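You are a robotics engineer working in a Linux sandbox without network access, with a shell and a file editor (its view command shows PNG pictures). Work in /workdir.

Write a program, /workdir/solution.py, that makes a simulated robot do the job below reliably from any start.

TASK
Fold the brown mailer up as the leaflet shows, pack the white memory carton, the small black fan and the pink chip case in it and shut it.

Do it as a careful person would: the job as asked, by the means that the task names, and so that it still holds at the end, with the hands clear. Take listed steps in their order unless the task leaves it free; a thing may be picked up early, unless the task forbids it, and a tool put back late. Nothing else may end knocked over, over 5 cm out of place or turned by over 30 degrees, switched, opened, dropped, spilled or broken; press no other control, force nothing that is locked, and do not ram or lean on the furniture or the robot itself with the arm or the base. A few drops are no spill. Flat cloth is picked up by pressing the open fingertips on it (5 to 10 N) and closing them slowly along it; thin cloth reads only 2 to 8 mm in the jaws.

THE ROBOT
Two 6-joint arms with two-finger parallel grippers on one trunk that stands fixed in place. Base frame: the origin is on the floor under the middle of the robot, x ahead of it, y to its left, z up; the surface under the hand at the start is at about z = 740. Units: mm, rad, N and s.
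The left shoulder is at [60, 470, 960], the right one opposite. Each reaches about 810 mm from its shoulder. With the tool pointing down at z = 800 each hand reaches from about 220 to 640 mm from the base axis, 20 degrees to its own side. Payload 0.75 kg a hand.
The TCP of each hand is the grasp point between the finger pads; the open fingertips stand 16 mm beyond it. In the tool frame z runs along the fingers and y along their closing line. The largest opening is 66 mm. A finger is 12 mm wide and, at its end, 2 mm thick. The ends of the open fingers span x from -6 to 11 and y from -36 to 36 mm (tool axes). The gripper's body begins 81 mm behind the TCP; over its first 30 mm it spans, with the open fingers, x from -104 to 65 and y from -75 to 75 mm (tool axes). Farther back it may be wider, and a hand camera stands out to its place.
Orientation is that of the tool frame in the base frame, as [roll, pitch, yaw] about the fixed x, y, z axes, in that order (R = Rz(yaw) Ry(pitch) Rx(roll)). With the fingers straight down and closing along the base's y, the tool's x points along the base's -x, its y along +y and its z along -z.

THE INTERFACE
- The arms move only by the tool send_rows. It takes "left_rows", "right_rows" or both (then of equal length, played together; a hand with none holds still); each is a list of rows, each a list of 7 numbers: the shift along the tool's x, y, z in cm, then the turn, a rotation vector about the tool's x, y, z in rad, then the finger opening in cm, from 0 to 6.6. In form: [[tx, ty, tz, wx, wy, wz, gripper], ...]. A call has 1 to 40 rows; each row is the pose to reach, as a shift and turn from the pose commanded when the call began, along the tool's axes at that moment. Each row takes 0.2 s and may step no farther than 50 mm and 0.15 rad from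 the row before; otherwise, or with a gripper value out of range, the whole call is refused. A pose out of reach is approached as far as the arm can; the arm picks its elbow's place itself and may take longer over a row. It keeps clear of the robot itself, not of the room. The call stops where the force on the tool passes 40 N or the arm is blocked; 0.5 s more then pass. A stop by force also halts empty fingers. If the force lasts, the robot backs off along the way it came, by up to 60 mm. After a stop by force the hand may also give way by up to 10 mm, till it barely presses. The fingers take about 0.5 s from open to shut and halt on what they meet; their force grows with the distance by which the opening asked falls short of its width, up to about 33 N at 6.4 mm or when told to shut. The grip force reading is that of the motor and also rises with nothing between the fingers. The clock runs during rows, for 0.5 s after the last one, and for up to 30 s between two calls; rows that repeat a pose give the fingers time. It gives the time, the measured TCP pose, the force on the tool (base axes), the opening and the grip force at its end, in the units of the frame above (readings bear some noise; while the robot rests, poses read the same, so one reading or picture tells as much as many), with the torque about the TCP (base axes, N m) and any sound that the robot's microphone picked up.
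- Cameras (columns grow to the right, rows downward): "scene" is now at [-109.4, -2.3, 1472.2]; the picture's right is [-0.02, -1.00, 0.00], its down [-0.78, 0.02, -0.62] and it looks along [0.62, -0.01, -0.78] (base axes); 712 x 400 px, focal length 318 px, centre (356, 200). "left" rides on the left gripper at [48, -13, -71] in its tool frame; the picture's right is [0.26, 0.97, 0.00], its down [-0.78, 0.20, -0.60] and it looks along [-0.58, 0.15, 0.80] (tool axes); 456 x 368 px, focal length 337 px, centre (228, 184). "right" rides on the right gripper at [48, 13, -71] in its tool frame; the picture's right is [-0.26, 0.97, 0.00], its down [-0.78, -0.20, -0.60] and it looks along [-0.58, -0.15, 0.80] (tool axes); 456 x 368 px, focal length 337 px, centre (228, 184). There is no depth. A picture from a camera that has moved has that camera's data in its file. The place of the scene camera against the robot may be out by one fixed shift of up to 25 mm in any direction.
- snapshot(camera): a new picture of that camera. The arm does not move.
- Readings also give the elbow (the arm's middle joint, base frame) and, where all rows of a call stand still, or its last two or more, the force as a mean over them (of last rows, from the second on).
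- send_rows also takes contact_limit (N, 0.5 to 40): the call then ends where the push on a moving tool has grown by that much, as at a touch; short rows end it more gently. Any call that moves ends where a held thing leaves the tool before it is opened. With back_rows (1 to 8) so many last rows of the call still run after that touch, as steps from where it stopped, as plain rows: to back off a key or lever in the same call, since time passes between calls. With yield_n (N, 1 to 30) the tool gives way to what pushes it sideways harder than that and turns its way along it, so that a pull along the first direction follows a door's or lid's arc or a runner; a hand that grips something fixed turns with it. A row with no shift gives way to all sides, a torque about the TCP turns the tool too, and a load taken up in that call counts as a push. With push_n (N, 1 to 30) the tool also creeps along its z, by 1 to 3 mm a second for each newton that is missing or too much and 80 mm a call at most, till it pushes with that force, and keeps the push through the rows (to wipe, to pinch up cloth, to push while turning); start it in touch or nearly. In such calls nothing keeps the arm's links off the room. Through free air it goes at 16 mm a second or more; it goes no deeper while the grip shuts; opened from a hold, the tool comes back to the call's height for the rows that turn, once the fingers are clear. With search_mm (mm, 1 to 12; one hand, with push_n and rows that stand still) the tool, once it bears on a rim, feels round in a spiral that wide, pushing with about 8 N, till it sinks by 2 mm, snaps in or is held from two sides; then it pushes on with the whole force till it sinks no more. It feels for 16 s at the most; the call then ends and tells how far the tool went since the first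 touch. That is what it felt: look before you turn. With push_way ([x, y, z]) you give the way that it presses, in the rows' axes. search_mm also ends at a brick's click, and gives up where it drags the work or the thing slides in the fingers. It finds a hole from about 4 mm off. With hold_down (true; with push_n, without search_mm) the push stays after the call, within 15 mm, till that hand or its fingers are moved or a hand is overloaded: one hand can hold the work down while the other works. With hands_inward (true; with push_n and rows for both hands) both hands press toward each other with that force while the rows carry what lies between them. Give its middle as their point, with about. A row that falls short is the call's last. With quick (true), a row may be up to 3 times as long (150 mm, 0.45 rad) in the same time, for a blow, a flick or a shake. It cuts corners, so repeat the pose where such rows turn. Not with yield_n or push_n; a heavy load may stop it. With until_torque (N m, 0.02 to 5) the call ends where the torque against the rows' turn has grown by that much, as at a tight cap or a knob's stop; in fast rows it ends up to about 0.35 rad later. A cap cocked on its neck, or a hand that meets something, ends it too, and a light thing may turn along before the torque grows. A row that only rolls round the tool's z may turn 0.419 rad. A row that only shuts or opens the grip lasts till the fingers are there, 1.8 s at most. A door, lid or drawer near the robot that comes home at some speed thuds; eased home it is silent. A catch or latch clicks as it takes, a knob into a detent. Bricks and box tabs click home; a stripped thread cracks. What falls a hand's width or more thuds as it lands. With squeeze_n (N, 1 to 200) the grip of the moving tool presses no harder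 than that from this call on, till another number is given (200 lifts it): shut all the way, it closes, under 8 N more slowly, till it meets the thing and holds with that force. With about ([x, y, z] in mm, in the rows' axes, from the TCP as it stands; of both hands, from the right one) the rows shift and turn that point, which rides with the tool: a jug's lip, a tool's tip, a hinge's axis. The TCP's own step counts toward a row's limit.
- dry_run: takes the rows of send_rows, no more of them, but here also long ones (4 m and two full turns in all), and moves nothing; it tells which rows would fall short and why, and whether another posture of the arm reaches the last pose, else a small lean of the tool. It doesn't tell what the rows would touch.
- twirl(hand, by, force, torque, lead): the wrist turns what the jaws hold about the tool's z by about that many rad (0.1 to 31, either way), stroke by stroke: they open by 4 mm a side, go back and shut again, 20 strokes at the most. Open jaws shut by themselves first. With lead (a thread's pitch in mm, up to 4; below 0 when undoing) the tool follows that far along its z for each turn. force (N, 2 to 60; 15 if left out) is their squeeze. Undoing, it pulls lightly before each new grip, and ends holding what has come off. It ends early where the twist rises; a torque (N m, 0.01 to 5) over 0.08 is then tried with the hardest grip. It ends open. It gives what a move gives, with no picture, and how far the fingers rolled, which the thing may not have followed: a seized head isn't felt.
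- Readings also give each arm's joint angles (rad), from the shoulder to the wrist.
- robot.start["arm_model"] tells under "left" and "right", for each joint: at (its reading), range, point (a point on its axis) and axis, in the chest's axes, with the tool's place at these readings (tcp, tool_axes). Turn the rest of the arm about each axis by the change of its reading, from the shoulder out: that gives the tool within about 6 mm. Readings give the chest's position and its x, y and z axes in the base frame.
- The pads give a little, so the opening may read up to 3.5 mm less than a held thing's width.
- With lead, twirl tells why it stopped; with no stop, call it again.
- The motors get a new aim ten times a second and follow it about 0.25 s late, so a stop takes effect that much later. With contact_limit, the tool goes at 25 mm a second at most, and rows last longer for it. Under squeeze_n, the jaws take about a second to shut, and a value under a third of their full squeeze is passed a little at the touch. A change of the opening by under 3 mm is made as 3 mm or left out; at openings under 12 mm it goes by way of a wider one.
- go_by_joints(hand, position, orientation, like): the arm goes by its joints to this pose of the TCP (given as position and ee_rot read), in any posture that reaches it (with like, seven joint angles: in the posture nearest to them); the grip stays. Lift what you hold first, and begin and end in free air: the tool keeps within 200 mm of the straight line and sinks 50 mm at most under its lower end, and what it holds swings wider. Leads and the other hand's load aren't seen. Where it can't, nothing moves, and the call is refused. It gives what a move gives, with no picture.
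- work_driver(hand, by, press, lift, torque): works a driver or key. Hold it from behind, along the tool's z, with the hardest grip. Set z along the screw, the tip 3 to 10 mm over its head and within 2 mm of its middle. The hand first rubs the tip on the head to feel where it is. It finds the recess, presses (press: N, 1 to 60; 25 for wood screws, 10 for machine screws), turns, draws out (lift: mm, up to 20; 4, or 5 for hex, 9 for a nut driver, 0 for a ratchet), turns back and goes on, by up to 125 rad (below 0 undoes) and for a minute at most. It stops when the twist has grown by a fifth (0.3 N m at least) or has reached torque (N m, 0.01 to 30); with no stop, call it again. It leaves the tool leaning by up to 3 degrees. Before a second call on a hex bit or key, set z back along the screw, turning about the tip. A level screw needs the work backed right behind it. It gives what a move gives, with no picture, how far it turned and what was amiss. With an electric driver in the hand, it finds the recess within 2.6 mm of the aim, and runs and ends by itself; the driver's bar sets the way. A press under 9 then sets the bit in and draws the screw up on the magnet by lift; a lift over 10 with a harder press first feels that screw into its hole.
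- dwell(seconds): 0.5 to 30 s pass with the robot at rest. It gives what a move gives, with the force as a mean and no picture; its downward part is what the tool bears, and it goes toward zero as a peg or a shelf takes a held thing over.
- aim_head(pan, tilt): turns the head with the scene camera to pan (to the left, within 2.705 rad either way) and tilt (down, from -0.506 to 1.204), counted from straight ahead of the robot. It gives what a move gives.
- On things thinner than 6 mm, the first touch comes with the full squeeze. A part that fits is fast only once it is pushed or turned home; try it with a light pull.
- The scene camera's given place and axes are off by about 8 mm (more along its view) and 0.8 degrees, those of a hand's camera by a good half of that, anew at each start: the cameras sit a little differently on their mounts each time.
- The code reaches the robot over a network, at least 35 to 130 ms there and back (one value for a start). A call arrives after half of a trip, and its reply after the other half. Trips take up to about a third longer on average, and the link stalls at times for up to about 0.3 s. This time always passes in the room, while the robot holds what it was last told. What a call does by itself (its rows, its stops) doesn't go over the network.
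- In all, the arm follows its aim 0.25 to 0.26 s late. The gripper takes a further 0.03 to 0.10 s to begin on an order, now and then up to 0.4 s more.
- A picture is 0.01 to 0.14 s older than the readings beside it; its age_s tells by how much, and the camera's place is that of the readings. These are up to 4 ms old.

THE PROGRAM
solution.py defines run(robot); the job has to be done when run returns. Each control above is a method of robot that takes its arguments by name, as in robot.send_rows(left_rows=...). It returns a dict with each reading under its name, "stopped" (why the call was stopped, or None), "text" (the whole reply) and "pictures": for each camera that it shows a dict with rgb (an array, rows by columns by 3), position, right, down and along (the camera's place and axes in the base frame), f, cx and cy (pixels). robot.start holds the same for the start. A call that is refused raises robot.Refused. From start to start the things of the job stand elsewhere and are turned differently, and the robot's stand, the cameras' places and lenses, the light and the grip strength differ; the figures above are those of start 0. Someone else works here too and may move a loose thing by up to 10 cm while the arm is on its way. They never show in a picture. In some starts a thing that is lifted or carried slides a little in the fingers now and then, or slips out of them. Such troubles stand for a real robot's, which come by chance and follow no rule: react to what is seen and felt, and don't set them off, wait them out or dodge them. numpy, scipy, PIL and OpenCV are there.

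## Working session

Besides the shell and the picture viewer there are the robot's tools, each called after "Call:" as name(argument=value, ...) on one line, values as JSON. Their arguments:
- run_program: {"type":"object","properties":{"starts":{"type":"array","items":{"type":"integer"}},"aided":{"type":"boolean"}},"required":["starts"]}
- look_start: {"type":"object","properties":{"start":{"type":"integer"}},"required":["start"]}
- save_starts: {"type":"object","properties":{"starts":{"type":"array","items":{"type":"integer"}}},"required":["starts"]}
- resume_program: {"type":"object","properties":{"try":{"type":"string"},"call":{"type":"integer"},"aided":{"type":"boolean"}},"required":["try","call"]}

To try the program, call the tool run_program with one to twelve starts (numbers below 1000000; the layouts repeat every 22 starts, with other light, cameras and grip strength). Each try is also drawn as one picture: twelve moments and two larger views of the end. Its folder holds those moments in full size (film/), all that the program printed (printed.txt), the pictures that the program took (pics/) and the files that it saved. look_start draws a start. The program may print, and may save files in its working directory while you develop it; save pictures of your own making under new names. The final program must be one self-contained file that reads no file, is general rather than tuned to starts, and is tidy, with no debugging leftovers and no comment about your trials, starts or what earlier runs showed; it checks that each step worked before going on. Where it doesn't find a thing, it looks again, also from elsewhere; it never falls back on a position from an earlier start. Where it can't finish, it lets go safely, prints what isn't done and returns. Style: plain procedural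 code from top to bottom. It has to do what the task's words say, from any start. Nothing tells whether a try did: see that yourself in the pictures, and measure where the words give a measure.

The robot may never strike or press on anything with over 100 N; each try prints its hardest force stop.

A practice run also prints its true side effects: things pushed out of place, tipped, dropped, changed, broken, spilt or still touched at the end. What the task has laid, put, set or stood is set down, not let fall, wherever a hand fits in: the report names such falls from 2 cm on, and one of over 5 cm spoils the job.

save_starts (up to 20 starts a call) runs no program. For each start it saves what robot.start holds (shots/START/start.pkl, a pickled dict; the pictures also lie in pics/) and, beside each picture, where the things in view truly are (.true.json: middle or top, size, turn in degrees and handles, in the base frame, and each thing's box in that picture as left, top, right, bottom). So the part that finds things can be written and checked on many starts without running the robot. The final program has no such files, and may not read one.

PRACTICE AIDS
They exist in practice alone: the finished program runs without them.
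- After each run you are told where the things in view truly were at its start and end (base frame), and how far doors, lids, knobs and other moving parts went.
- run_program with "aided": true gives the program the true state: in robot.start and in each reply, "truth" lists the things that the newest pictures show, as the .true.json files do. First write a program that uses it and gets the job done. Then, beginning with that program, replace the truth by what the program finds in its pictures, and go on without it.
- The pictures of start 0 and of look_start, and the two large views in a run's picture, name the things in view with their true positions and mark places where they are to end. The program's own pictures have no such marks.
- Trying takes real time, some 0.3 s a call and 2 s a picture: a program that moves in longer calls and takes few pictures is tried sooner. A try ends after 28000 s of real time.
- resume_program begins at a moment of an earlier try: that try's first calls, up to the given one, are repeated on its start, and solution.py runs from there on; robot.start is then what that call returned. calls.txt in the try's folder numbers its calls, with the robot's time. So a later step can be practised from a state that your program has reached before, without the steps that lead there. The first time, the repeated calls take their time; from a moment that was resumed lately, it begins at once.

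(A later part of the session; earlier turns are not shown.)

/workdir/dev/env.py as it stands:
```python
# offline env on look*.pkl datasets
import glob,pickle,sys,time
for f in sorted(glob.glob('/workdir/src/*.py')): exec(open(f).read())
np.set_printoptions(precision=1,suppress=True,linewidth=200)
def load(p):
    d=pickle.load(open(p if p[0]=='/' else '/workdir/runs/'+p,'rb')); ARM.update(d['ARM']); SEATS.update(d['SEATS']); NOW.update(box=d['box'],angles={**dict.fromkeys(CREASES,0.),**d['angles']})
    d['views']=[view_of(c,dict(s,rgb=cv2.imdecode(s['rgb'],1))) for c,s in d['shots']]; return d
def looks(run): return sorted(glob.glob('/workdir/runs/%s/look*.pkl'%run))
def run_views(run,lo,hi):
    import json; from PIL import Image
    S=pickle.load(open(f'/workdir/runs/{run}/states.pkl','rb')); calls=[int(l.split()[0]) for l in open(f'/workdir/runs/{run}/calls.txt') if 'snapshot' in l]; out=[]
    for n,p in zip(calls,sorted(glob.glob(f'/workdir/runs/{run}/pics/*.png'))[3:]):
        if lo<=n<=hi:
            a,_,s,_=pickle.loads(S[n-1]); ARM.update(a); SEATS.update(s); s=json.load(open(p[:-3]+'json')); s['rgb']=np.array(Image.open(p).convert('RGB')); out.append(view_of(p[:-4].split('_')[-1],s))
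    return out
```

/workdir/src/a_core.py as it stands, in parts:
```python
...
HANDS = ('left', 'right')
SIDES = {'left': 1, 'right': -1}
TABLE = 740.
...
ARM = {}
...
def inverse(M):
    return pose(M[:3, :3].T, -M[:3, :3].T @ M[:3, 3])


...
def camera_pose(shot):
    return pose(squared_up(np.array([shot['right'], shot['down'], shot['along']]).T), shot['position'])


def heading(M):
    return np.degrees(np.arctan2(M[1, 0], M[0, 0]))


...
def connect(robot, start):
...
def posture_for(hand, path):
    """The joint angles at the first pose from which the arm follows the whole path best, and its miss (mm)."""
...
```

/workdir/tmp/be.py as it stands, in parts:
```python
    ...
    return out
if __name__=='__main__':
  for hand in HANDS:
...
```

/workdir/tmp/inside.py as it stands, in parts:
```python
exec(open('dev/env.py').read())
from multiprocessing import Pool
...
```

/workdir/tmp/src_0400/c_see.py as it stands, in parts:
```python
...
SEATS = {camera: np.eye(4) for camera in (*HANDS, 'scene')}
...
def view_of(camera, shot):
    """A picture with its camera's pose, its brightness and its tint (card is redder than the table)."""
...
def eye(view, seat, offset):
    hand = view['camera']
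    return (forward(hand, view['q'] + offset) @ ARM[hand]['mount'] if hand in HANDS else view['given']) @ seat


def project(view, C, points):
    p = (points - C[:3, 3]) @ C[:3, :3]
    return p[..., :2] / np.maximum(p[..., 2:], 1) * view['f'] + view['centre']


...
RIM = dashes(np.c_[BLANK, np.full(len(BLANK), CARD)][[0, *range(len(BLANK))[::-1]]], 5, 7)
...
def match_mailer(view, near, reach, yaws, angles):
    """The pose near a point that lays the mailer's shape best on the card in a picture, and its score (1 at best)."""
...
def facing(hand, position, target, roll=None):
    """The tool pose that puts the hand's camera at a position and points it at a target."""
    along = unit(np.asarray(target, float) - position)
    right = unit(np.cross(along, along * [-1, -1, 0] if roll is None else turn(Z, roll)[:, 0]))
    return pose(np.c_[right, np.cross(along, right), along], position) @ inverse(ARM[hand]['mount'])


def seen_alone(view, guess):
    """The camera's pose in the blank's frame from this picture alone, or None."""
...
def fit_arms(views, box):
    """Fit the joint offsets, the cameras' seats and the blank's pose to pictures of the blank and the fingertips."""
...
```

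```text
truly, at the start (base frame, mm): brown mailer middle [407.0, 193.0, 741.0], turned -90.0 degrees; white memory carton middle [469.0, -188.0, 756.0], turned -84.0 degrees; brown mailer inside top [411.0, 193.0, 743.0], turned -90.0 degrees; small black fan middle [385.0, -197.0, 756.0], turned -80.0 degrees; pink chip case middle [551.0, -179.0, 756.0], turned -89.0 degrees; order board middle [469.0, -188.0, 744.0], turned -84.0 degrees; brown mailer right inner wall middle [408.0, -6.0, 741.0], turned to 0.0 degrees (shut 90.0, open 0.0); brown mailer right front ear middle [318.0, 72.0, 741.0], turned to -0.0 degrees (shut 90.0, open 0.0); brown mailer front wall middle [317.0, 193.0, 741.0], turned to 0.0 degrees (shut 90.0, open 0.0); brown mailer right outer wall middle [408.0, 63.0, 741.0], turned to -0.0 degrees (shut 90.0, open 0.0); brown mailer right wall top middle [408.0, 29.0, 741.0], turned to 0.0 degrees (shut 90.0, open 0.0); brown mailer right back ear middle [497.0, 73.0, 741.0], turned to 0.0 degrees (shut 90.0, open 0.0); brown mailer back wall middle [498.0, 194.0, 741.0], turned to -0.0 degrees (shut 90.0, open 0.0); brown mailer left front ear middle [318.0, 314.0, 741.0], turned to -0.0 degrees (shut 90.0, open 0.0); brown mailer left outer wall middle [407.0, 323.0, 741.0], turned to -0.0 degrees (shut 90.0, open 0.0); brown mailer left wall top middle [407.0, 358.0, 741.0], turned to 0.0 degrees (shut 90.0, open 0.0)
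truly, at the end (base frame, mm): brown mailer middle [427.0, 77.0, 741.0], turned -89.0 degrees; pink chip case middle [424.0, 67.0, 751.0], turned -180.0 degrees; brown mailer left wall top middle [424.0, 172.0, 805.0], turned to 81.5 degrees (shut 90.0, open 0.0); brown mailer left lid wing middle [425.0, 164.0, 790.0], turned to 88.9 degrees (shut 90.0, open 0.0); brown mailer left outer wall middle [424.0, 175.0, 773.0], turned to 89.6 degrees (shut 90.0, open 0.0); brown mailer tuck flap middle [372.0, 76.0, 793.0], turned to 94.7 degrees (shut 90.0, open 0.0); order board middle [469.0, -188.0, 744.0], turned -84.0 degrees; red thumb nut middle [578.0, -492.0, 850.0], turned -90.0 degrees; brown mailer lid middle [431.0, 77.0, 813.0], turned to 83.2 degrees (shut 90.0, open 0.0); brown mailer front wall middle [367.0, 75.0, 773.0], turned to 89.5 degrees (shut 90.0, open 0.0); spacer sleeve middle [578.0, -492.0, 825.0], turned -90.0 degrees; slotted guard middle [578.0, -550.0, 835.0], turned -90.0 degrees; brown mailer right wall top middle [429.0, -18.0, 805.0], turned to 81.3 degrees (shut 90.0, open 0.0); regulator board middle [578.0, -550.0, 819.0], turned -90.0 degrees; brown mailer back wall middle [487.0, 78.0, 773.0], turned to 88.2 degrees (shut 90.0, open 0.0); brown mailer right outer wall middle [429.0, -22.0, 773.0], turned to 89.6 degrees (shut 90.0, open 0.0)
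truly, parts that move: brown mailer right inner wall turns from 90 (shut) to 0 (open) degrees: 0 at the start, 0 to 111.1 on the way, 98 at the end; brown mailer right front ear turns from 90 (shut) to 0 (open) degrees: -0 at the start, -0 to 162.9 on the way, 90.9 at the end; brown mailer front wall turns from 90 (shut) to 0 (open) degrees: 0 at the start, 0 to 100.4 on the way, 89.5 at the end; brown mailer right outer wall turns from 90 (shut) to 0 (open) degrees: -0 at the start, -1.8 to 90.5 on the way, 89.6 at the end; brown mailer right wall top turns from 90 (shut) to 0 (open) degrees: 0 at the start, -0.3 to 98 on the way, 81.3 at the end; brown mailer right back ear turns from 90 (shut) to 0 (open) degrees: 0 at the start, -44.4 to 156.2 on the way, 89.5 at the end; brown mailer back wall turns from 90 (shut) to 0 (open) degrees: -0 at the start, -0.1 to 162.4 on the way, 88.2 at the end; brown mailer left front ear turns from 90 (shut) to 0 (open) degrees: -0 at the start, -1.4 to 164.1 on the way, 89.5 at the end
Stopped: the lid does not shut. Not done: shutting the lid.

start 70: the program ran to its end; ended at 995 s after 451 calls; force stops 0; side effects: none; picture: runs/084_start70/film.png
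truly, at the start (base frame, mm): brown mailer middle [405.0, 150.0, 742.0], turned -70.0 degrees; white memory carton middle [384.0, -255.0, 756.0], turned -125.0 degrees; brown mailer inside top [409.0, 151.0, 743.0], turned -70.0 degrees; small black fan middle [315.0, -206.0, 756.0], turned -121.0 degrees; pink chip case middle [451.0, -302.0, 756.0], turned -130.0 degrees; order board middle [384.0, -255.0, 744.0], turned -125.0 degrees; brown mailer front wall middle [320.0, 119.0, 741.0], turned to 0.0 degrees (shut 90.0, open 0.0); brown mailer right inner wall middle [473.0, -37.0, 742.0], turned to 0.0 degrees (shut 90.0, open 0.0); brown mailer right front ear middle [363.0, 6.0, 741.0], turned to 0.0 degrees (shut 90.0, open 0.0); brown mailer right wall top middle [461.0, -5.0, 742.0], turned to 0.0 degrees (shut 90.0, open 0.0); brown mailer left front ear middle [280.0, 233.0, 742.0], turned to -0.0 degrees (shut 90.0, open 0.0); brown mailer right outer wall middle [449.0, 28.0, 742.0], turned to -0.0 degrees (shut 90.0, open 0.0); brown mailer left outer wall middle [361.0, 272.0, 742.0], turned to -0.0 degrees (shut 90.0, open 0.0); brown mailer left wall top middle [349.0, 305.0, 742.0], turned to -0.0 degrees (shut 90.0, open 0.0); brown mailer back wall middle [490.0, 181.0, 742.0], turned to 0.1 degrees (shut 90.0, open 0.0); brown mailer right back ear middle [530.0, 67.0, 742.0], turned to -0.0 degrees (shut 90.0, open 0.0)
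truly, at the end (base frame, mm): brown mailer left wall top middle [407.0, 196.0, 805.0], turned to 81.3 degrees (shut 90.0, open 0.0); brown mailer right wall top middle [407.0, 6.0, 805.0], turned to 81.3 degrees (shut 90.0, open 0.0); brown mailer left outer wall middle [407.0, 200.0, 773.0], turned to 89.6 degrees (shut 90.0, open 0.0); brown mailer left lid wing middle [408.0, 187.0, 780.0], turned to 92.1 degrees (shut 90.0, open 0.0); brown mailer left inner wall middle [407.0, 193.0, 775.0], turned to 98.0 degrees (shut 90.0, open 0.0); brown mailer right outer wall middle [407.0, 3.0, 773.0], turned to 89.6 degrees (shut 90.0, open 0.0); brown mailer right lid wing middle [407.0, 15.0, 780.0], turned to 92.5 degrees (shut 90.0, open 0.0); brown mailer right inner wall middle [407.0, 10.0, 775.0], turned to 98.0 degrees (shut 90.0, open 0.0); order board middle [384.0, -255.0, 744.0], turned -125.0 degrees; brown mailer lid middle [407.0, 101.0, 803.0], turned to 90.7 degrees (shut 90.0, open 0.0); brown mailer tuck flap middle [351.0, 101.0, 773.0], turned to 88.9 degrees (shut 90.0, open 0.0); brown mailer front wall middle [348.0, 101.0, 773.0], turned to 89.4 degrees (shut 90.0, open 0.0); brown mailer back wall middle [465.0, 101.0, 773.0], turned to 90.9 degrees (shut 90.0, open 0.0); blue t-shirt middle [702.0, 458.0, 784.0], its own corners (two of the hem, then the upper outer ends) [[608.0, 450.0, 743.0], [712.0, 476.0, 742.0], [621.0, 332.0, 751.0], [634.0, 517.0, 741.0]], the middle of its top edge [811.0, 426.0, 744.0], 12% lying open
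truly, parts that move: brown mailer front wall turns from 90 (shut) to 0 (open) degrees: 0 at the start, 0 to 100.7 on the way, 89.4 at the end; brown mailer right inner wall turns from 90 (shut) to 0 (open) degrees: 0 at the start, 0 to 111.2 on the way, 98 at the end; brown mailer right front ear turns from 90 (shut) to 0 (open) degrees: 0 at the start, -1.1 to 160.8 on the way, 89.7 at the end; brown mailer right wall top turns from 90 (shut) to 0 (open) degrees: 0 at the start, -0.1 to 98.7 on the way, 81.3 at the end; brown mailer left front ear turns from 90 (shut) to 0 (open) degrees: -0 at the start, -0.1 to 165.3 on the way, 89.6 at the end; brown mailer right outer wall turns from 90 (shut) to 0 (open) degrees: -0 at the start, -1.8 to 90.5 on the way, 89.6 at the end; brown mailer left outer wall turns from 90 (shut) to 0 (open) degrees: -0 at the start, -0 to 90.6 on the way, 89.6 at the end; brown mailer left wall top turns from 90 (shut) to 0 (open) degrees: -0 at the start, -0.1 to 99 on the way, 81.3 at the end
The mailer is folded, packed and shut.

start 71: the program ran to its end; ended at 977 s after 447 calls; force stops 0; side effects: none; picture: runs/084_start71/film.png
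truly, at the start (base frame, mm): brown mailer middle [324.0, 231.0, 741.0], turned -96.0 degrees; white memory carton middle [486.0, -197.0, 756.0], turned 32.0 degrees; brown mailer inside top [328.0, 231.0, 743.0], turned -96.0 degrees; small black fan middle [531.0, -269.0, 756.0], turned 36.0 degrees; pink chip case middle [443.0, -128.0, 756.0], turned 27.0 degrees; brown mailer right outer wall middle [309.0, 102.0, 741.0], turned to -0.0 degrees (shut 90.0, open 0.0); brown mailer right wall top middle [305.0, 67.0, 741.0], turned to 0.0 degrees (shut 90.0, open 0.0); brown mailer right back ear middle [399.0, 101.0, 741.0], turned to 0.0 degrees (shut 90.0, open 0.0); brown mailer right front ear middle [221.0, 121.0, 741.0], turned to -0.0 degrees (shut 90.0, open 0.0); brown mailer right inner wall middle [301.0, 33.0, 741.0], turned to 0.0 degrees (shut 90.0, open 0.0); brown mailer back wall middle [414.0, 221.0, 741.0], turned to -0.0 degrees (shut 90.0, open 0.0); brown mailer front wall middle [234.0, 241.0, 741.0], turned to 0.0 degrees (shut 90.0, open 0.0); order board middle [486.0, -197.0, 744.0], turned 32.0 degrees; brown mailer right lid wing middle [490.0, 101.0, 741.0], turned to 0.0 degrees (shut 90.0, open 0.0); brown mailer lid middle [502.0, 211.0, 741.0], turned to -0.0 degrees (shut 90.0, open 0.0); brown mailer left outer wall middle [338.0, 360.0, 741.0], turned to -0.0 degrees (shut 90.0, open 0.0)
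truly, at the end (base frame, mm): brown mailer left wall top middle [409.0, 195.0, 805.0], turned to 81.4 degrees (shut 90.0, open 0.0); brown mailer right wall top middle [407.0, 5.0, 805.0], turned to 81.8 degrees (shut 90.0, open 0.0); brown mailer left outer wall middle [409.0, 199.0, 773.0], turned to 89.6 degrees (shut 90.0, open 0.0); brown mailer left inner wall middle [409.0, 191.0, 775.0], turned to 97.9 degrees (shut 90.0, open 0.0); brown mailer left lid wing middle [410.0, 185.0, 779.0], turned to 93.7 degrees (shut 90.0, open 0.0); brown mailer right outer wall middle [407.0, 2.0, 773.0], turned to 89.6 degrees (shut 90.0, open 0.0); brown mailer right inner wall middle [407.0, 9.0, 774.0], turned to 97.5 degrees (shut 90.0, open 0.0); brown mailer right lid wing middle [408.0, 15.0, 779.0], turned to 94.1 degrees (shut 90.0, open 0.0); order board middle [486.0, -197.0, 744.0], turned 32.0 degrees; brown mailer lid middle [409.0, 100.0, 802.0], turned to 91.5 degrees (shut 90.0, open 0.0); brown mailer front wall middle [349.0, 101.0, 773.0], turned to 89.5 degrees (shut 90.0, open 0.0); brown mailer tuck flap middle [352.0, 101.0, 772.0], turned to 88.1 degrees (shut 90.0, open 0.0); brown mailer back wall middle [466.0, 99.0, 773.0], turned to 90.8 degrees (shut 90.0, open 0.0); blue t-shirt middle [702.0, 508.0, 784.0], its own corners (two of the hem, then the upper outer ends) [[608.0, 500.0, 743.0], [712.0, 526.0, 742.0], [621.0, 383.0, 752.0], [634.0, 567.0, 741.0]], the middle of its top edge [811.0, 476.0, 744.0], 12% lying open; red thumb nut middle [578.0, -492.0, 850.0], turned -90.0 degrees
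truly, parts that move: brown mailer right outer wall turns from 90 (shut) to 0 (open) degrees: -0 at the start, -1.7 to 90.5 on the way, 89.6 at the end; brown mailer right wall top turns from 90 (shut) to 0 (open) degrees: 0 at the start, -0.1 to 97.9 on the way, 81.8 at the end; brown mailer right back ear turns from 90 (shut) to 0 (open) degrees: 0 at the start, -77 to 155 on the way, 89.5 at the end; brown mailer right front ear turns from 90 (shut) to 0 (open) degrees: -0 at the start, -0 to 162 on the way, 89.8 at the end; brown mailer right inner wall turns from 90 (shut) to 0 (open) degrees: 0 at the start, 0 to 110.3 on the way, 97.5 at the end; brown mailer back wall turns from 90 (shut) to 0 (open) degrees: -0 at the start, -0 to 162 on the way, 90.8 at the end; brown mailer front wall turns from 90 (shut) to 0 (open) degrees: 0 at the start, 0 to 100.9 on the way, 89.5 at the end; brown mailer right lid wing turns from 90 (shut) to 0 (open) degrees: 0 at the start, -17.1 to 158.1 on the way, 94.1 at the end
The mailer is folded, packed and shut.

start 72: the program ran to its end; ended at 1017 s after 462 calls; force stops 0; side effects: none; picture: runs/084_start72/film.png
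truly, at the start (base frame, mm): brown mailer middle [341.0, 49.0, 741.0], turned -77.0 degrees; white memory carton middle [401.0, -261.0, 756.0], turned -85.0 degrees; brown mailer inside top [345.0, 50.0, 743.0], turned -77.0 degrees; small black fan middle [316.0, -269.0, 756.0], turned -81.0 degrees; pink chip case middle [482.0, -254.0, 756.0], turned -90.0 degrees; brown mailer back wall middle [429.0, 69.0, 741.0], turned to -0.0 degrees (shut 90.0, open 0.0); brown mailer front wall middle [253.0, 29.0, 741.0], turned to 0.0 degrees (shut 90.0, open 0.0); brown mailer left outer wall middle [312.0, 176.0, 741.0], turned to -0.0 degrees (shut 90.0, open 0.0); brown mailer right outer wall middle [369.0, -78.0, 741.0], turned to -0.0 degrees (shut 90.0, open 0.0); brown mailer left back ear middle [401.0, 187.0, 741.0], turned to 0.0 degrees (shut 90.0, open 0.0); brown mailer right back ear middle [454.0, -50.0, 741.0], turned to 0.0 degrees (shut 90.0, open 0.0); brown mailer left front ear middle [227.0, 148.0, 741.0], turned to -0.0 degrees (shut 90.0, open 0.0); brown mailer right front ear middle [280.0, -89.0, 741.0], turned to -0.0 degrees (shut 90.0, open 0.0); brown mailer left wall top middle [305.0, 210.0, 741.0], turned to 0.0 degrees (shut 90.0, open 0.0); brown mailer right wall top middle [377.0, -112.0, 741.0], turned to 0.0 degrees (shut 90.0, open 0.0); brown mailer lid middle [516.0, 88.0, 741.0], turned to -0.0 degrees (shut 90.0, open 0.0)
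truly, at the end (base frame, mm): brown mailer left wall top middle [402.0, 195.0, 805.0], turned to 82.5 degrees (shut 90.0, open 0.0); brown mailer right wall top middle [403.0, 4.0, 805.0], turned to 81.2 degrees (shut 90.0, open 0.0); brown mailer left outer wall middle [402.0, 198.0, 773.0], turned to 89.6 degrees (shut 90.0, open 0.0); brown mailer left lid wing middle [403.0, 186.0, 779.0], turned to 91.2 degrees (shut 90.0, open 0.0); brown mailer left inner wall middle [402.0, 191.0, 774.0], turned to 96.7 degrees (shut 90.0, open 0.0); brown mailer right outer wall middle [403.0, 1.0, 773.0], turned to 89.6 degrees (shut 90.0, open 0.0); brown mailer right lid wing middle [404.0, 14.0, 779.0], turned to 93.0 degrees (shut 90.0, open 0.0); brown mailer right inner wall middle [403.0, 8.0, 775.0], turned to 98.1 degrees (shut 90.0, open 0.0); order board middle [401.0, -261.0, 744.0], turned -85.0 degrees; brown mailer lid middle [403.0, 100.0, 802.0], turned to 91.4 degrees (shut 90.0, open 0.0); brown mailer front wall middle [343.0, 99.0, 773.0], turned to 89.5 degrees (shut 90.0, open 0.0); brown mailer tuck flap middle [346.0, 99.0, 772.0], turned to 88.1 degrees (shut 90.0, open 0.0); brown mailer back wall middle [461.0, 100.0, 773.0], turned to 90.9 degrees (shut 90.0, open 0.0); blue t-shirt middle [702.0, 358.0, 784.0], its own corners (two of the hem, then the upper outer ends) [[608.0, 350.0, 743.0], [712.0, 376.0, 742.0], [621.0, 233.0, 752.0], [634.0, 417.0, 741.0]], the middle of its top edge [811.0, 326.0, 744.0], 12% lying open
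truly, parts that move: brown mailer back wall turns from 90 (shut) to 0 (open) degrees: -0 at the start, -0 to 161.6 on the way, 90.9 at the end; brown mailer front wall turns from 90 (shut) to 0 (open) degrees: 0 at the start, 0 to 95.9 on the way, 89.5 at the end; brown mailer left outer wall turns from 90 (shut) to 0 (open) degrees: -0 at the start, -0.7 to 90.5 on the way, 89.6 at the end; brown mailer right outer wall turns from 90 (shut) to 0 (open) degrees: -0 at the start, -1.7 to 90.5 on the way, 89.6 at the end; brown mailer left back ear turns from 90 (shut) to 0 (open) degrees: 0 at the start, -75.9 to 158.8 on the way, 89.5 at the end; brown mailer right back ear turns from 90 (shut) to 0 (open) degrees: 0 at the start, -42.5 to 155.6 on the way, 90.9 at the end; brown mailer left front ear turns from 90 (shut) to 0 (open) degrees: -0 at the start, -0.5 to 162.9 on the way, 89.5 at the end; brown mailer right front ear turns from 90 (shut) to 0 (open) degrees: -0 at the start, -0 to 160.9 on the way, 90.9 at the end
The mailer is folded, packed and shut.

start 73: the program ran to its end; ended at 995 s after 448 calls; force stops 0; side effects: none; picture: runs/084_start73/film.png
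truly, at the start (base frame, mm): brown mailer middle [281.0, 207.0, 741.0], turned -63.0 degrees; white memory carton middle [506.0, -163.0, 756.0], turned -3.0 degrees; brown mailer inside top [285.0, 209.0, 743.0], turned -63.0 degrees; small black fan middle [503.0, -248.0, 756.0], turned 1.0 degrees; pink chip case middle [510.0, -81.0, 756.0], turned -8.0 degrees; brown mailer right inner wall middle [370.0, 29.0, 741.0], turned to 0.0 degrees (shut 90.0, open 0.0); order board middle [506.0, -163.0, 744.0], turned -3.0 degrees; brown mailer back wall middle [362.0, 248.0, 741.0], turned to -0.0 degrees (shut 90.0, open 0.0); brown mailer right wall top middle [355.0, 60.0, 741.0], turned to 0.0 degrees (shut 90.0, open 0.0); brown mailer right back ear middle [415.0, 139.0, 741.0], turned to 0.0 degrees (shut 90.0, open 0.0); brown mailer right front ear middle [256.0, 59.0, 741.0], turned to -0.0 degrees (shut 90.0, open 0.0); brown mailer lid middle [442.0, 288.0, 741.0], turned to -0.0 degrees (shut 90.0, open 0.0); brown mailer right outer wall middle [339.0, 91.0, 741.0], turned to -0.0 degrees (shut 90.0, open 0.0); brown mailer right lid wing middle [492.0, 189.0, 741.0], turned to 0.0 degrees (shut 90.0, open 0.0); brown mailer left back ear middle [307.0, 356.0, 741.0], turned to 0.0 degrees (shut 90.0, open 0.0); brown mailer left lid wing middle [393.0, 387.0, 741.0], turned to 0.0 degrees (shut 90.0, open 0.0)
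truly, at the end (base frame, mm): brown mailer left wall top middle [389.0, 187.0, 805.0], turned to 80.8 degrees (shut 90.0, open 0.0); brown mailer right wall top middle [389.0, -3.0, 805.0], turned to 82.4 degrees (shut 90.0, open 0.0); brown mailer left outer wall middle [389.0, 191.0, 773.0], turned to 89.6 degrees (shut 90.0, open 0.0); brown mailer left lid wing middle [390.0, 178.0, 779.0], turned to 93.0 degrees (shut 90.0, open 0.0); brown mailer left inner wall middle [389.0, 183.0, 775.0], turned to 98.5 degrees (shut 90.0, open 0.0); brown mailer right outer wall middle [389.0, -6.0, 773.0], turned to 89.6 degrees (shut 90.0, open 0.0); brown mailer right lid wing middle [390.0, 5.0, 779.0], turned to 90.7 degrees (shut 90.0, open 0.0); brown mailer right inner wall middle [389.0, 1.0, 774.0], turned to 96.9 degrees (shut 90.0, open 0.0); order board middle [508.0, -163.0, 744.0], turned -3.0 degrees; brown mailer lid middle [390.0, 92.0, 802.0], turned to 91.4 degrees (shut 90.0, open 0.0); brown mailer front wall middle [330.0, 92.0, 773.0], turned to 89.5 degrees (shut 90.0, open 0.0); brown mailer tuck flap middle [333.0, 92.0, 772.0], turned to 88.2 degrees (shut 90.0, open 0.0); brown mailer back wall middle [448.0, 92.0, 773.0], turned to 90.9 degrees (shut 90.0, open 0.0); red thumb nut middle [528.0, -492.0, 850.0], turned -90.0 degrees; blue t-shirt middle [652.0, 508.0, 784.0], its own corners (two of the hem, then the upper outer ends) [[558.0, 500.0, 743.0], [662.0, 526.0, 742.0], [571.0, 383.0, 752.0], [584.0, 567.0, 741.0]], the middle of its top edge [761.0, 476.0, 744.0], 12% lying open; spacer sleeve middle [528.0, -492.0, 825.0], turned -90.0 degrees
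truly, parts that move: brown mailer right inner wall turns from 90 (shut) to 0 (open) degrees: 0 at the start, 0 to 111.6 on the way, 96.9 at the end; brown mailer back wall turns from 90 (shut) to 0 (open) degrees: -0 at the start, -0.1 to 162 on the way, 90.9 at the end; brown mailer right wall top turns from 90 (shut) to 0 (open) degrees: 0 at the start, -0.2 to 99 on the way, 82.4 at the end; brown mailer right back ear turns from 90 (shut) to 0 (open) degrees: 0 at the start, -43.6 to 155.2 on the way, 89.5 at the end; brown mailer right front ear turns from 90 (shut) to 0 (open) degrees: -0 at the start, -1 to 158.2 on the way, 90 at the end; brown mailer lid turns from 90 (shut) to 0 (open) degrees: -0 at the start, -58.6 to 92.2 on the way, 91.4 at the end; brown mailer right outer wall turns from 90 (shut) to 0 (open) degrees: -0 at the start, -1.8 to 90.5 on the way, 89.6 at the end; brown mailer right lid wing turns from 90 (shut) to 0 (open) degrees: 0 at the start, -12.1 to 152.4 on the way, 90.7 at the end
The mailer is folded, packed and shut.

start 74: the program ran to its end; ended at 1014 s after 475 calls; force stops 0; side effects: none; picture: runs/084_start74/film.png
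truly, at the start (base frame, mm): brown mailer middle [317.0, 221.0, 741.0], turned -78.0 degrees; white memory carton middle [524.0, -153.0, 756.0], turned -95.0 degrees; brown mailer inside top [321.0, 222.0, 743.0], turned -78.0 degrees; small black fan middle [440.0, -146.0, 756.0], turned -91.0 degrees; pink chip case middle [606.0, -161.0, 756.0], turned -100.0 degrees; brown mailer right outer wall middle [344.0, 93.0, 741.0], turned to -0.0 degrees (shut 90.0, open 0.0); brown mailer right wall top middle [351.0, 59.0, 741.0], turned to 0.0 degrees (shut 90.0, open 0.0); brown mailer right front ear middle [255.0, 84.0, 741.0], turned to -0.0 degrees (shut 90.0, open 0.0); brown mailer right back ear middle [429.0, 120.0, 741.0], turned to 0.0 degrees (shut 90.0, open 0.0); brown mailer front wall middle [229.0, 202.0, 741.0], turned to 0.0 degrees (shut 90.0, open 0.0); brown mailer right inner wall middle [358.0, 26.0, 741.0], turned to 0.0 degrees (shut 90.0, open 0.0); brown mailer back wall middle [406.0, 239.0, 741.0], turned to -0.0 degrees (shut 90.0, open 0.0); brown mailer right lid wing middle [516.0, 149.0, 741.0], turned to 0.0 degrees (shut 90.0, open 0.0); brown mailer lid middle [493.0, 257.0, 741.0], turned to -0.0 degrees (shut 90.0, open 0.0); brown mailer left outer wall middle [291.0, 348.0, 741.0], turned to -0.0 degrees (shut 90.0, open 0.0); brown mailer left front ear middle [205.0, 321.0, 741.0], turned to -0.0 degrees (shut 90.0, open 0.0)
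truly, at the end (base frame, mm): brown mailer left wall top middle [400.0, 190.0, 805.0], turned to 80.8 degrees (shut 90.0, open 0.0); brown mailer right wall top middle [405.0, 0.0, 805.0], turned to 81.1 degrees (shut 90.0, open 0.0); brown mailer left outer wall middle [400.0, 193.0, 773.0], turned to 89.6 degrees (shut 90.0, open 0.0); brown mailer left lid wing middle [401.0, 180.0, 779.0], turned to 93.0 degrees (shut 90.0, open 0.0); brown mailer left inner wall middle [400.0, 186.0, 775.0], turned to 98.4 degrees (shut 90.0, open 0.0); brown mailer right outer wall middle [405.0, -4.0, 773.0], turned to 89.6 degrees (shut 90.0, open 0.0); brown mailer right lid wing middle [405.0, 9.0, 779.0], turned to 93.3 degrees (shut 90.0, open 0.0); brown mailer right inner wall middle [405.0, 3.0, 775.0], turned to 98.2 degrees (shut 90.0, open 0.0); order board middle [524.0, -153.0, 744.0], turned -95.0 degrees; brown mailer lid middle [403.0, 95.0, 803.0], turned to 91.1 degrees (shut 90.0, open 0.0); brown mailer front wall middle [343.0, 93.0, 773.0], turned to 89.5 degrees (shut 90.0, open 0.0); brown mailer tuck flap middle [346.0, 93.0, 772.0], turned to 88.5 degrees (shut 90.0, open 0.0); brown mailer back wall middle [461.0, 96.0, 773.0], turned to 90.9 degrees (shut 90.0, open 0.0); red thumb nut middle [578.0, -492.0, 850.0], turned -90.0 degrees; spacer sleeve middle [578.0, -492.0, 825.0], turned -90.0 degrees; blue t-shirt middle [701.0, 508.0, 784.0], its own corners (two of the hem, then the upper outer ends) [[608.0, 500.0, 743.0], [712.0, 526.0, 742.0], [621.0, 383.0, 752.0], [633.0, 567.0, 741.0]], the middle of its top edge [811.0, 477.0, 744.0], 12% lying open
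truly, parts that move: brown mailer right outer wall turns from 90 (shut) to 0 (open) degrees: -0 at the start, -1.7 to 90.5 on the way, 89.6 at the end; brown mailer right wall top turns from 90 (shut) to 0 (open) degrees: 0 at the start, -0.1 to 98.8 on the way, 81.1 at the end; brown mailer right front ear turns from 90 (shut) to 0 (open) degrees: -0 at the start, -0 to 159.4 on the way, 89.6 at the end; brown mailer right back ear turns from 90 (shut) to 0 (open) degrees: 0 at the start, -77.4 to 154.8 on the way, 89.5 at the end; brown mailer front wall turns from 90 (shut) to 0 (open) degrees: 0 at the start, 0 to 99.9 on the way, 89.5 at the end; brown mailer right inner wall turns from 90 (shut) to 0 (open) degrees: 0 at the start, 0 to 111.1 on the way, 98.2 at the end; brown mailer back wall turns from 90 (shut) to 0 (open) degrees: -0 at the start, -0 to 162.1 on the way, 90.9 at the end; brown mailer right lid wing turns from 90 (shut) to 0 (open) degrees: 0 at the start, -17.4 to 157 on the way, 93.3 at the end
The mailer is folded, packed and shut.

start 75: the program ran to its end; ended at 974 s after 454 calls; force stops 0; side effects: none; picture: runs/084_start75/film.png
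truly, at the start (base frame, mm): brown mailer middle [295.0, 278.0, 741.0], turned -88.0 degrees; white memory carton middle [445.0, -147.0, 756.0], turned 27.0 degrees; brown mailer inside top [299.0, 278.0, 743.0], turned -88.0 degrees; small black fan middle [483.0, -223.0, 756.0], turned 31.0 degrees; pink chip case middle [408.0, -74.0, 756.0], turned 22.0 degrees; brown mailer back wall middle [386.0, 282.0, 741.0], turned to -0.0 degrees (shut 90.0, open 0.0); brown mailer lid middle [475.0, 286.0, 741.0], turned to -0.0 degrees (shut 90.0, open 0.0); brown mailer right back ear middle [390.0, 161.0, 741.0], turned to 0.0 degrees (shut 90.0, open 0.0); brown mailer right lid wing middle [480.0, 175.0, 741.0], turned to 0.0 degrees (shut 90.0, open 0.0); brown mailer left back ear middle [379.0, 403.0, 741.0], turned to 0.0 degrees (shut 90.0, open 0.0); brown mailer right outer wall middle [301.0, 148.0, 741.0], turned to -0.0 degrees (shut 90.0, open 0.0); brown mailer left lid wing middle [471.0, 396.0, 741.0], turned to 0.0 degrees (shut 90.0, open 0.0); brown mailer tuck flap middle [560.0, 289.0, 741.0], turned to -0.0 degrees (shut 90.0, open 0.0); brown mailer right wall top middle [303.0, 113.0, 741.0], turned to 0.0 degrees (shut 90.0, open 0.0); order board middle [445.0, -147.0, 744.0], turned 27.0 degrees; brown mailer left outer wall middle [290.0, 408.0, 741.0], turned to -0.0 degrees (shut 90.0, open 0.0)
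truly, at the end (base frame, mm): brown mailer right wall top middle [391.0, 24.0, 805.0], turned to 81.7 degrees (shut 90.0, open 0.0); brown mailer left wall top middle [388.0, 214.0, 805.0], turned to 81.1 degrees (shut 90.0, open 0.0); brown mailer right outer wall middle [391.0, 21.0, 773.0], turned to 89.6 degrees (shut 90.0, open 0.0); brown mailer left outer wall middle [388.0, 218.0, 773.0], turned to 89.6 degrees (shut 90.0, open 0.0); brown mailer right inner wall middle [391.0, 28.0, 774.0], turned to 97.6 degrees (shut 90.0, open 0.0); brown mailer right lid wing middle [391.0, 34.0, 779.0], turned to 93.6 degrees (shut 90.0, open 0.0); brown mailer left inner wall middle [388.0, 210.0, 775.0], turned to 98.2 degrees (shut 90.0, open 0.0); brown mailer left lid wing middle [389.0, 204.0, 779.0], turned to 94.3 degrees (shut 90.0, open 0.0); order board middle [445.0, -150.0, 744.0], turned 27.0 degrees; brown mailer lid middle [390.0, 119.0, 802.0], turned to 91.1 degrees (shut 90.0, open 0.0); brown mailer front wall middle [330.0, 118.0, 773.0], turned to 89.2 degrees (shut 90.0, open 0.0); brown mailer tuck flap middle [333.0, 118.0, 772.0], turned to 88.5 degrees (shut 90.0, open 0.0); brown mailer back wall middle [448.0, 120.0, 773.0], turned to 91.2 degrees (shut 90.0, open 0.0); red thumb nut middle [528.0, -442.0, 850.0], turned -90.0 degrees; spacer sleeve middle [528.0, -442.0, 825.0], turned -90.0 degrees; blue t-shirt middle [652.0, 558.0, 784.0], its own corners (two of the hem, then the upper outer ends) [[558.0, 550.0, 743.0], [662.0, 576.0, 742.0], [571.0, 433.0, 752.0], [584.0, 617.0, 741.0]], the middle of its top edge [761.0, 526.0, 744.0], 12% lying open
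truly, parts that move: brown mailer back wall turns from 90 (shut) to 0 (open) degrees: -0 at the start, -0 to 162.7 on the way, 91.2 at the end; brown mailer lid turns from 90 (shut) to 0 (open) degrees: -0 at the start, -58.6 to 91.7 on the way, 91.1 at the end; brown mailer right back ear turns from 90 (shut) to 0 (open) degrees: 0 at the start, -45 to 158.3 on the way, 90.9 at the end; brown mailer right lid wing turns from 90 (shut) to 0 (open) degrees: 0 at the start, -10.1 to 157.3 on the way, 93.6 at the end; brown mailer left back ear turns from 90 (shut) to 0 (open) degrees: 0 at the start, -78.8 to 154.6 on the way, 89.5 at the end; brown mailer right outer wall turns from 90 (shut) to 0 (open) degrees: -0 at the start, -1.7 to 90.5 on the way, 89.6 at the end; brown mailer left lid wing turns from 90 (shut) to 0 (open) degrees: 0 at the start, -2 to 159.2 on the way, 94.3 at the end; brown mailer tuck flap turns from 90 (shut) to 0 (open) degrees: -0 at the start, -1.8 to 108.1 on the way, 88.5 at the end
The mailer is folded, packed and shut.
```

```bash
cd /workdir; ls runs/084_start64 runs/084_start64/pics | head -70; head -45 runs/084_start64/calls.txt | cut -c1-200; cat dev/mont.py
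```

```text
runs/084_start64:
calls.txt
film
film.png
pics
printed.txt
solution.py

runs/084_start64/pics:
000_left.json
000_left.png
000_right.json
000_right.png
000_scene.json
000_scene.png
008_scene.json
008_scene.png
011_left.json
011_left.png
014_left.json
014_left.png
016_left.json
016_left.png
019_left.json
019_left.png
022_left.json
022_left.png
024_left.json
024_left.png
028_right.json
028_right.png
031_right.json
031_right.png
033_right.json
033_right.png
037_right.json
037_right.png
040_right.json
040_right.png
042_right.json
042_right.png
045_scene.json
045_scene.png
047_scene.json
047_scene.png
050_left.json
050_left.png
053_left.json
053_left.png
055_left.json
055_left.png
058_left.json
058_left.png
061_left.json
061_left.png
063_left.json
063_left.png
067_right.json
067_right.png
070_right.json
070_right.png
072_right.json
072_right.png
076_right.json
076_right.png
078_right.json
078_right.png
081_right.json
081_right.png
083_scene.json
1 1.2 s aim_head
2 5.6 s send_rows
3 6.4 s go_by_joints
4 11.4 s send_rows
5 12.1 s go_by_joints
6 12.2 s snapshot
7 17.3 s send_rows
8 17.4 s snapshot
9 24.4 s send_rows
10 24.5 s snapshot
11 27.3 s send_rows
12 27.4 s snapshot
13 34.6 s send_rows
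14 34.7 s snapshot
15 41.3 s send_rows
16 41.4 s snapshot
17 46.0 s send_rows
18 46.1 s snapshot
19 52.7 s send_rows
20 56.3 s send_rows
21 56.4 s snapshot
22 60.8 s send_rows
23 60.9 s snapshot
24 63.7 s send_rows
25 63.7 s snapshot
26 72.4 s send_rows
27 73.8 s send_rows
28 73.8 s snapshot
29 77.5 s send_rows
30 77.5 s snapshot
31 80.1 s send_rows
32 80.2 s snapshot
33 85.6 s send_rows
34 85.7 s snapshot
35 88.6 s aim_head
36 88.7 s snapshot
37 93.7 s send_rows
38 93.8 s snapshot
39 100.9 s send_rows
40 101.0 s snapshot
41 103.8 s send_rows
42 103.8 s snapshot
43 111.1 s send_rows
44 111.1 s snapshot
45 117.8 s send_rows
import cv2,numpy as np,sys,glob
# usage: mont.py run cam scale cols [names...]
run=sorted(glob.glob(f'/workdir/runs/{sys.argv[1]}*'))[0]; cam=sys.argv[2]; sc=float(sys.argv[3]); cols=int(sys.argv[4])
fs=sorted(glob.glob(f'{run}/pics/*_{cam}.png'))[1:]
if len(sys.argv)>5: fs=eval('fs['+sys.argv[5]+']') if ':' in sys.argv[5] else [fs[int(i)] for i in sys.argv[5].split(',')]
ims=[]
for f in fs:
    im=cv2.imread(f)
    if 'scene' in f:
        x0,y0,x1,y1=map(int,(sys.argv[6] if len(sys.argv)>6 else '150,80,450,320').split(',')); im=im[y0:y1,x0:x1]
    else: im=im[::-1,::-1]
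    im=(255*(im/255.)**0.7).astype(np.uint8)
    im=cv2.resize(im,None,fx=sc,fy=sc,interpolation=cv2.INTER_CUBIC if sc>1 else cv2.INTER_AREA)
    cv2.putText(im,f.split('/')[-1][:-4],(4,14),0,0.5,(0,255,255),1); ims.append(im)
H=max(i.shape[0] for i in ims);W=max(i.shape[1] for i in ims)
ims=[np.pad(i,((0,H-i.shape[0]),(0,W-i.shape[1]),(0,0))) for i in ims]
while len(ims)%cols: ims.append(np.zeros_like(ims[0]))
cv2.imwrite('/workdir/tmp/a.png',np.vstack([np.hstack(ims[i:i+cols]) for i in range(0,len(ims),cols)]))
```

Call:
save_starts(starts=[64,66,69])

```text
shots/64: start.pkl, pics/000_scene.true.json, pics/000_right.true.json, pics/000_left.true.json
shots/66: start.pkl, pics/000_scene.true.json, pics/000_right.true.json, pics/000_left.true.json
shots/69: start.pkl, pics/000_scene.true.json, pics/000_right.true.json, pics/000_left.true.json
```

```bash
cd /workdir; cat > tmp/cal64.py <<'E'
exec(open('dev/env.py').read())
import json
from PIL import Image
def shots(run):
    out=[]
    for p in sorted(glob.glob(f'/workdir/runs/{run}/pics/*.png'))[3:]:
        s=json.load(open(p[:-3]+'json')); s['rgb']=np.array(Image.open(p).convert('RGB')); out.append((p.split('/')[-1][:-4],s))
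    return out
def mkview(n,s):
    cam=n.split('_')[1]
    if cam in HANDS: ARM[cam]['q']=posture_for(cam,[camera_pose(s)@inverse(ARM[cam]['mount'])])[0]
    else:
        for h in HANDS: ARM[h]['q']=posture_for(h,[facing(h,[240,420*SIDES[h],1060],[380,80,TABLE])])[0]
    v=view_of(cam,s); v['n']=n
    if cam in HANDS: ARM[cam]['q']=posture_for(cam,[facing(cam,[240,420*SIDES[cam],1060],[380,80,TABLE])])[0]
    return v
def first_views(run,startno):
    connect(None,pickle.load(open(f'shots/{startno}/start.pkl','rb')))
    for c in SEATS: SEATS[c]=np.eye(4)
    S=shots(run); k=[i for i,(n,_) in enumerate(S) if 'scene' in n][1]
    return [mkview(n,s) for n,s in S[:k+1]]
if __name__=='__main__':
    V=first_views('084_start64',64)
    box,score=match_mailer(V[0],[380,100],280,range(-180,180,5),{}); print(box[:2,3],heading(box),score)
    tiles=[]
    for v in V:
        v['alone']=seen_alone(v,box); print(v['n'],v['alone'] is not None,np.percentile(v['light'],[20,50,80]),np.percentile(v['tint'],[5,50,95]).round(2)*100)
        im=v['rgb'].clip(0,255).astype(np.uint8).copy()
        if v['alone'] is not None:
            for p in project(v,v['alone'],RIM[:,0]): cv2.circle(im,p.round().astype(int).tolist(),1,(0,255,0),-1)
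        cv2.putText(im,v['n'],(4,14),0,.5,(255,255,0),1); tiles.append(cv2.resize(im,(342,276),interpolation=cv2.INTER_AREA))
    while len(tiles)%4: tiles.append(tiles[0]*0)
    cv2.imwrite('tmp/a.png',np.vstack([np.hstack(tiles[i:i+4]) for i in range(0,len(tiles),4)])[...,::-1])
    W=[v for v in V if v['alone'] is not None]
    (o,s,b),ok=fit_arms(W,box); print(ok,b[:2,3],heading(b),[np.degrees(o[h]) for h in HANDS])
E
python3 tmp/cal64.py
```

```text
[328. 232.] -14.999999999999998 0.864542
008_scene True [ 50.5 107.3 163.3] [-16.  -4.  25.]
011_left False [ 40.9 151.  164.7] [ 9. 49. 52.]
014_left False [ 52.7 154.5 173.4] [18. 44. 60.]
016_left True [ 55.6 158.8 174.5] [17. 42. 61.]
019_left False [ 48.5 148.3 165.4] [18. 56. 61.]
022_left False [ 47.3 146.1 155.6] [18. 57. 61.]
024_left False [ 50.3 156.6 169.4] [29. 55. 72.]
028_right True [ 41.9 146.  168.4] [-2.  8. 41.]
031_right True [ 48.  135.4 151. ] [-1. 10. 41.]
033_right True [ 51.3 133.2 147.6] [-1. 11. 42.]
037_right True [ 35.5 140.9 158.4] [-2. 13. 42.]
040_right True [ 44.1 147.  166.3] [-26.   9.  41.]
042_right True [ 40.  140.9 169.1] [-4.  6. 40.]
045_scene True [ 51.3 108.9 165.3] [-16.  -3.  25.]
True [339.6 226.6] -15.44056094328972 [array([ 0.1, -1. ,  1. ,  1.8, -0.2, -2.1]), array([-0.3, -0.6,  0.4,  2.4, -0.7,  0.8])]
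```

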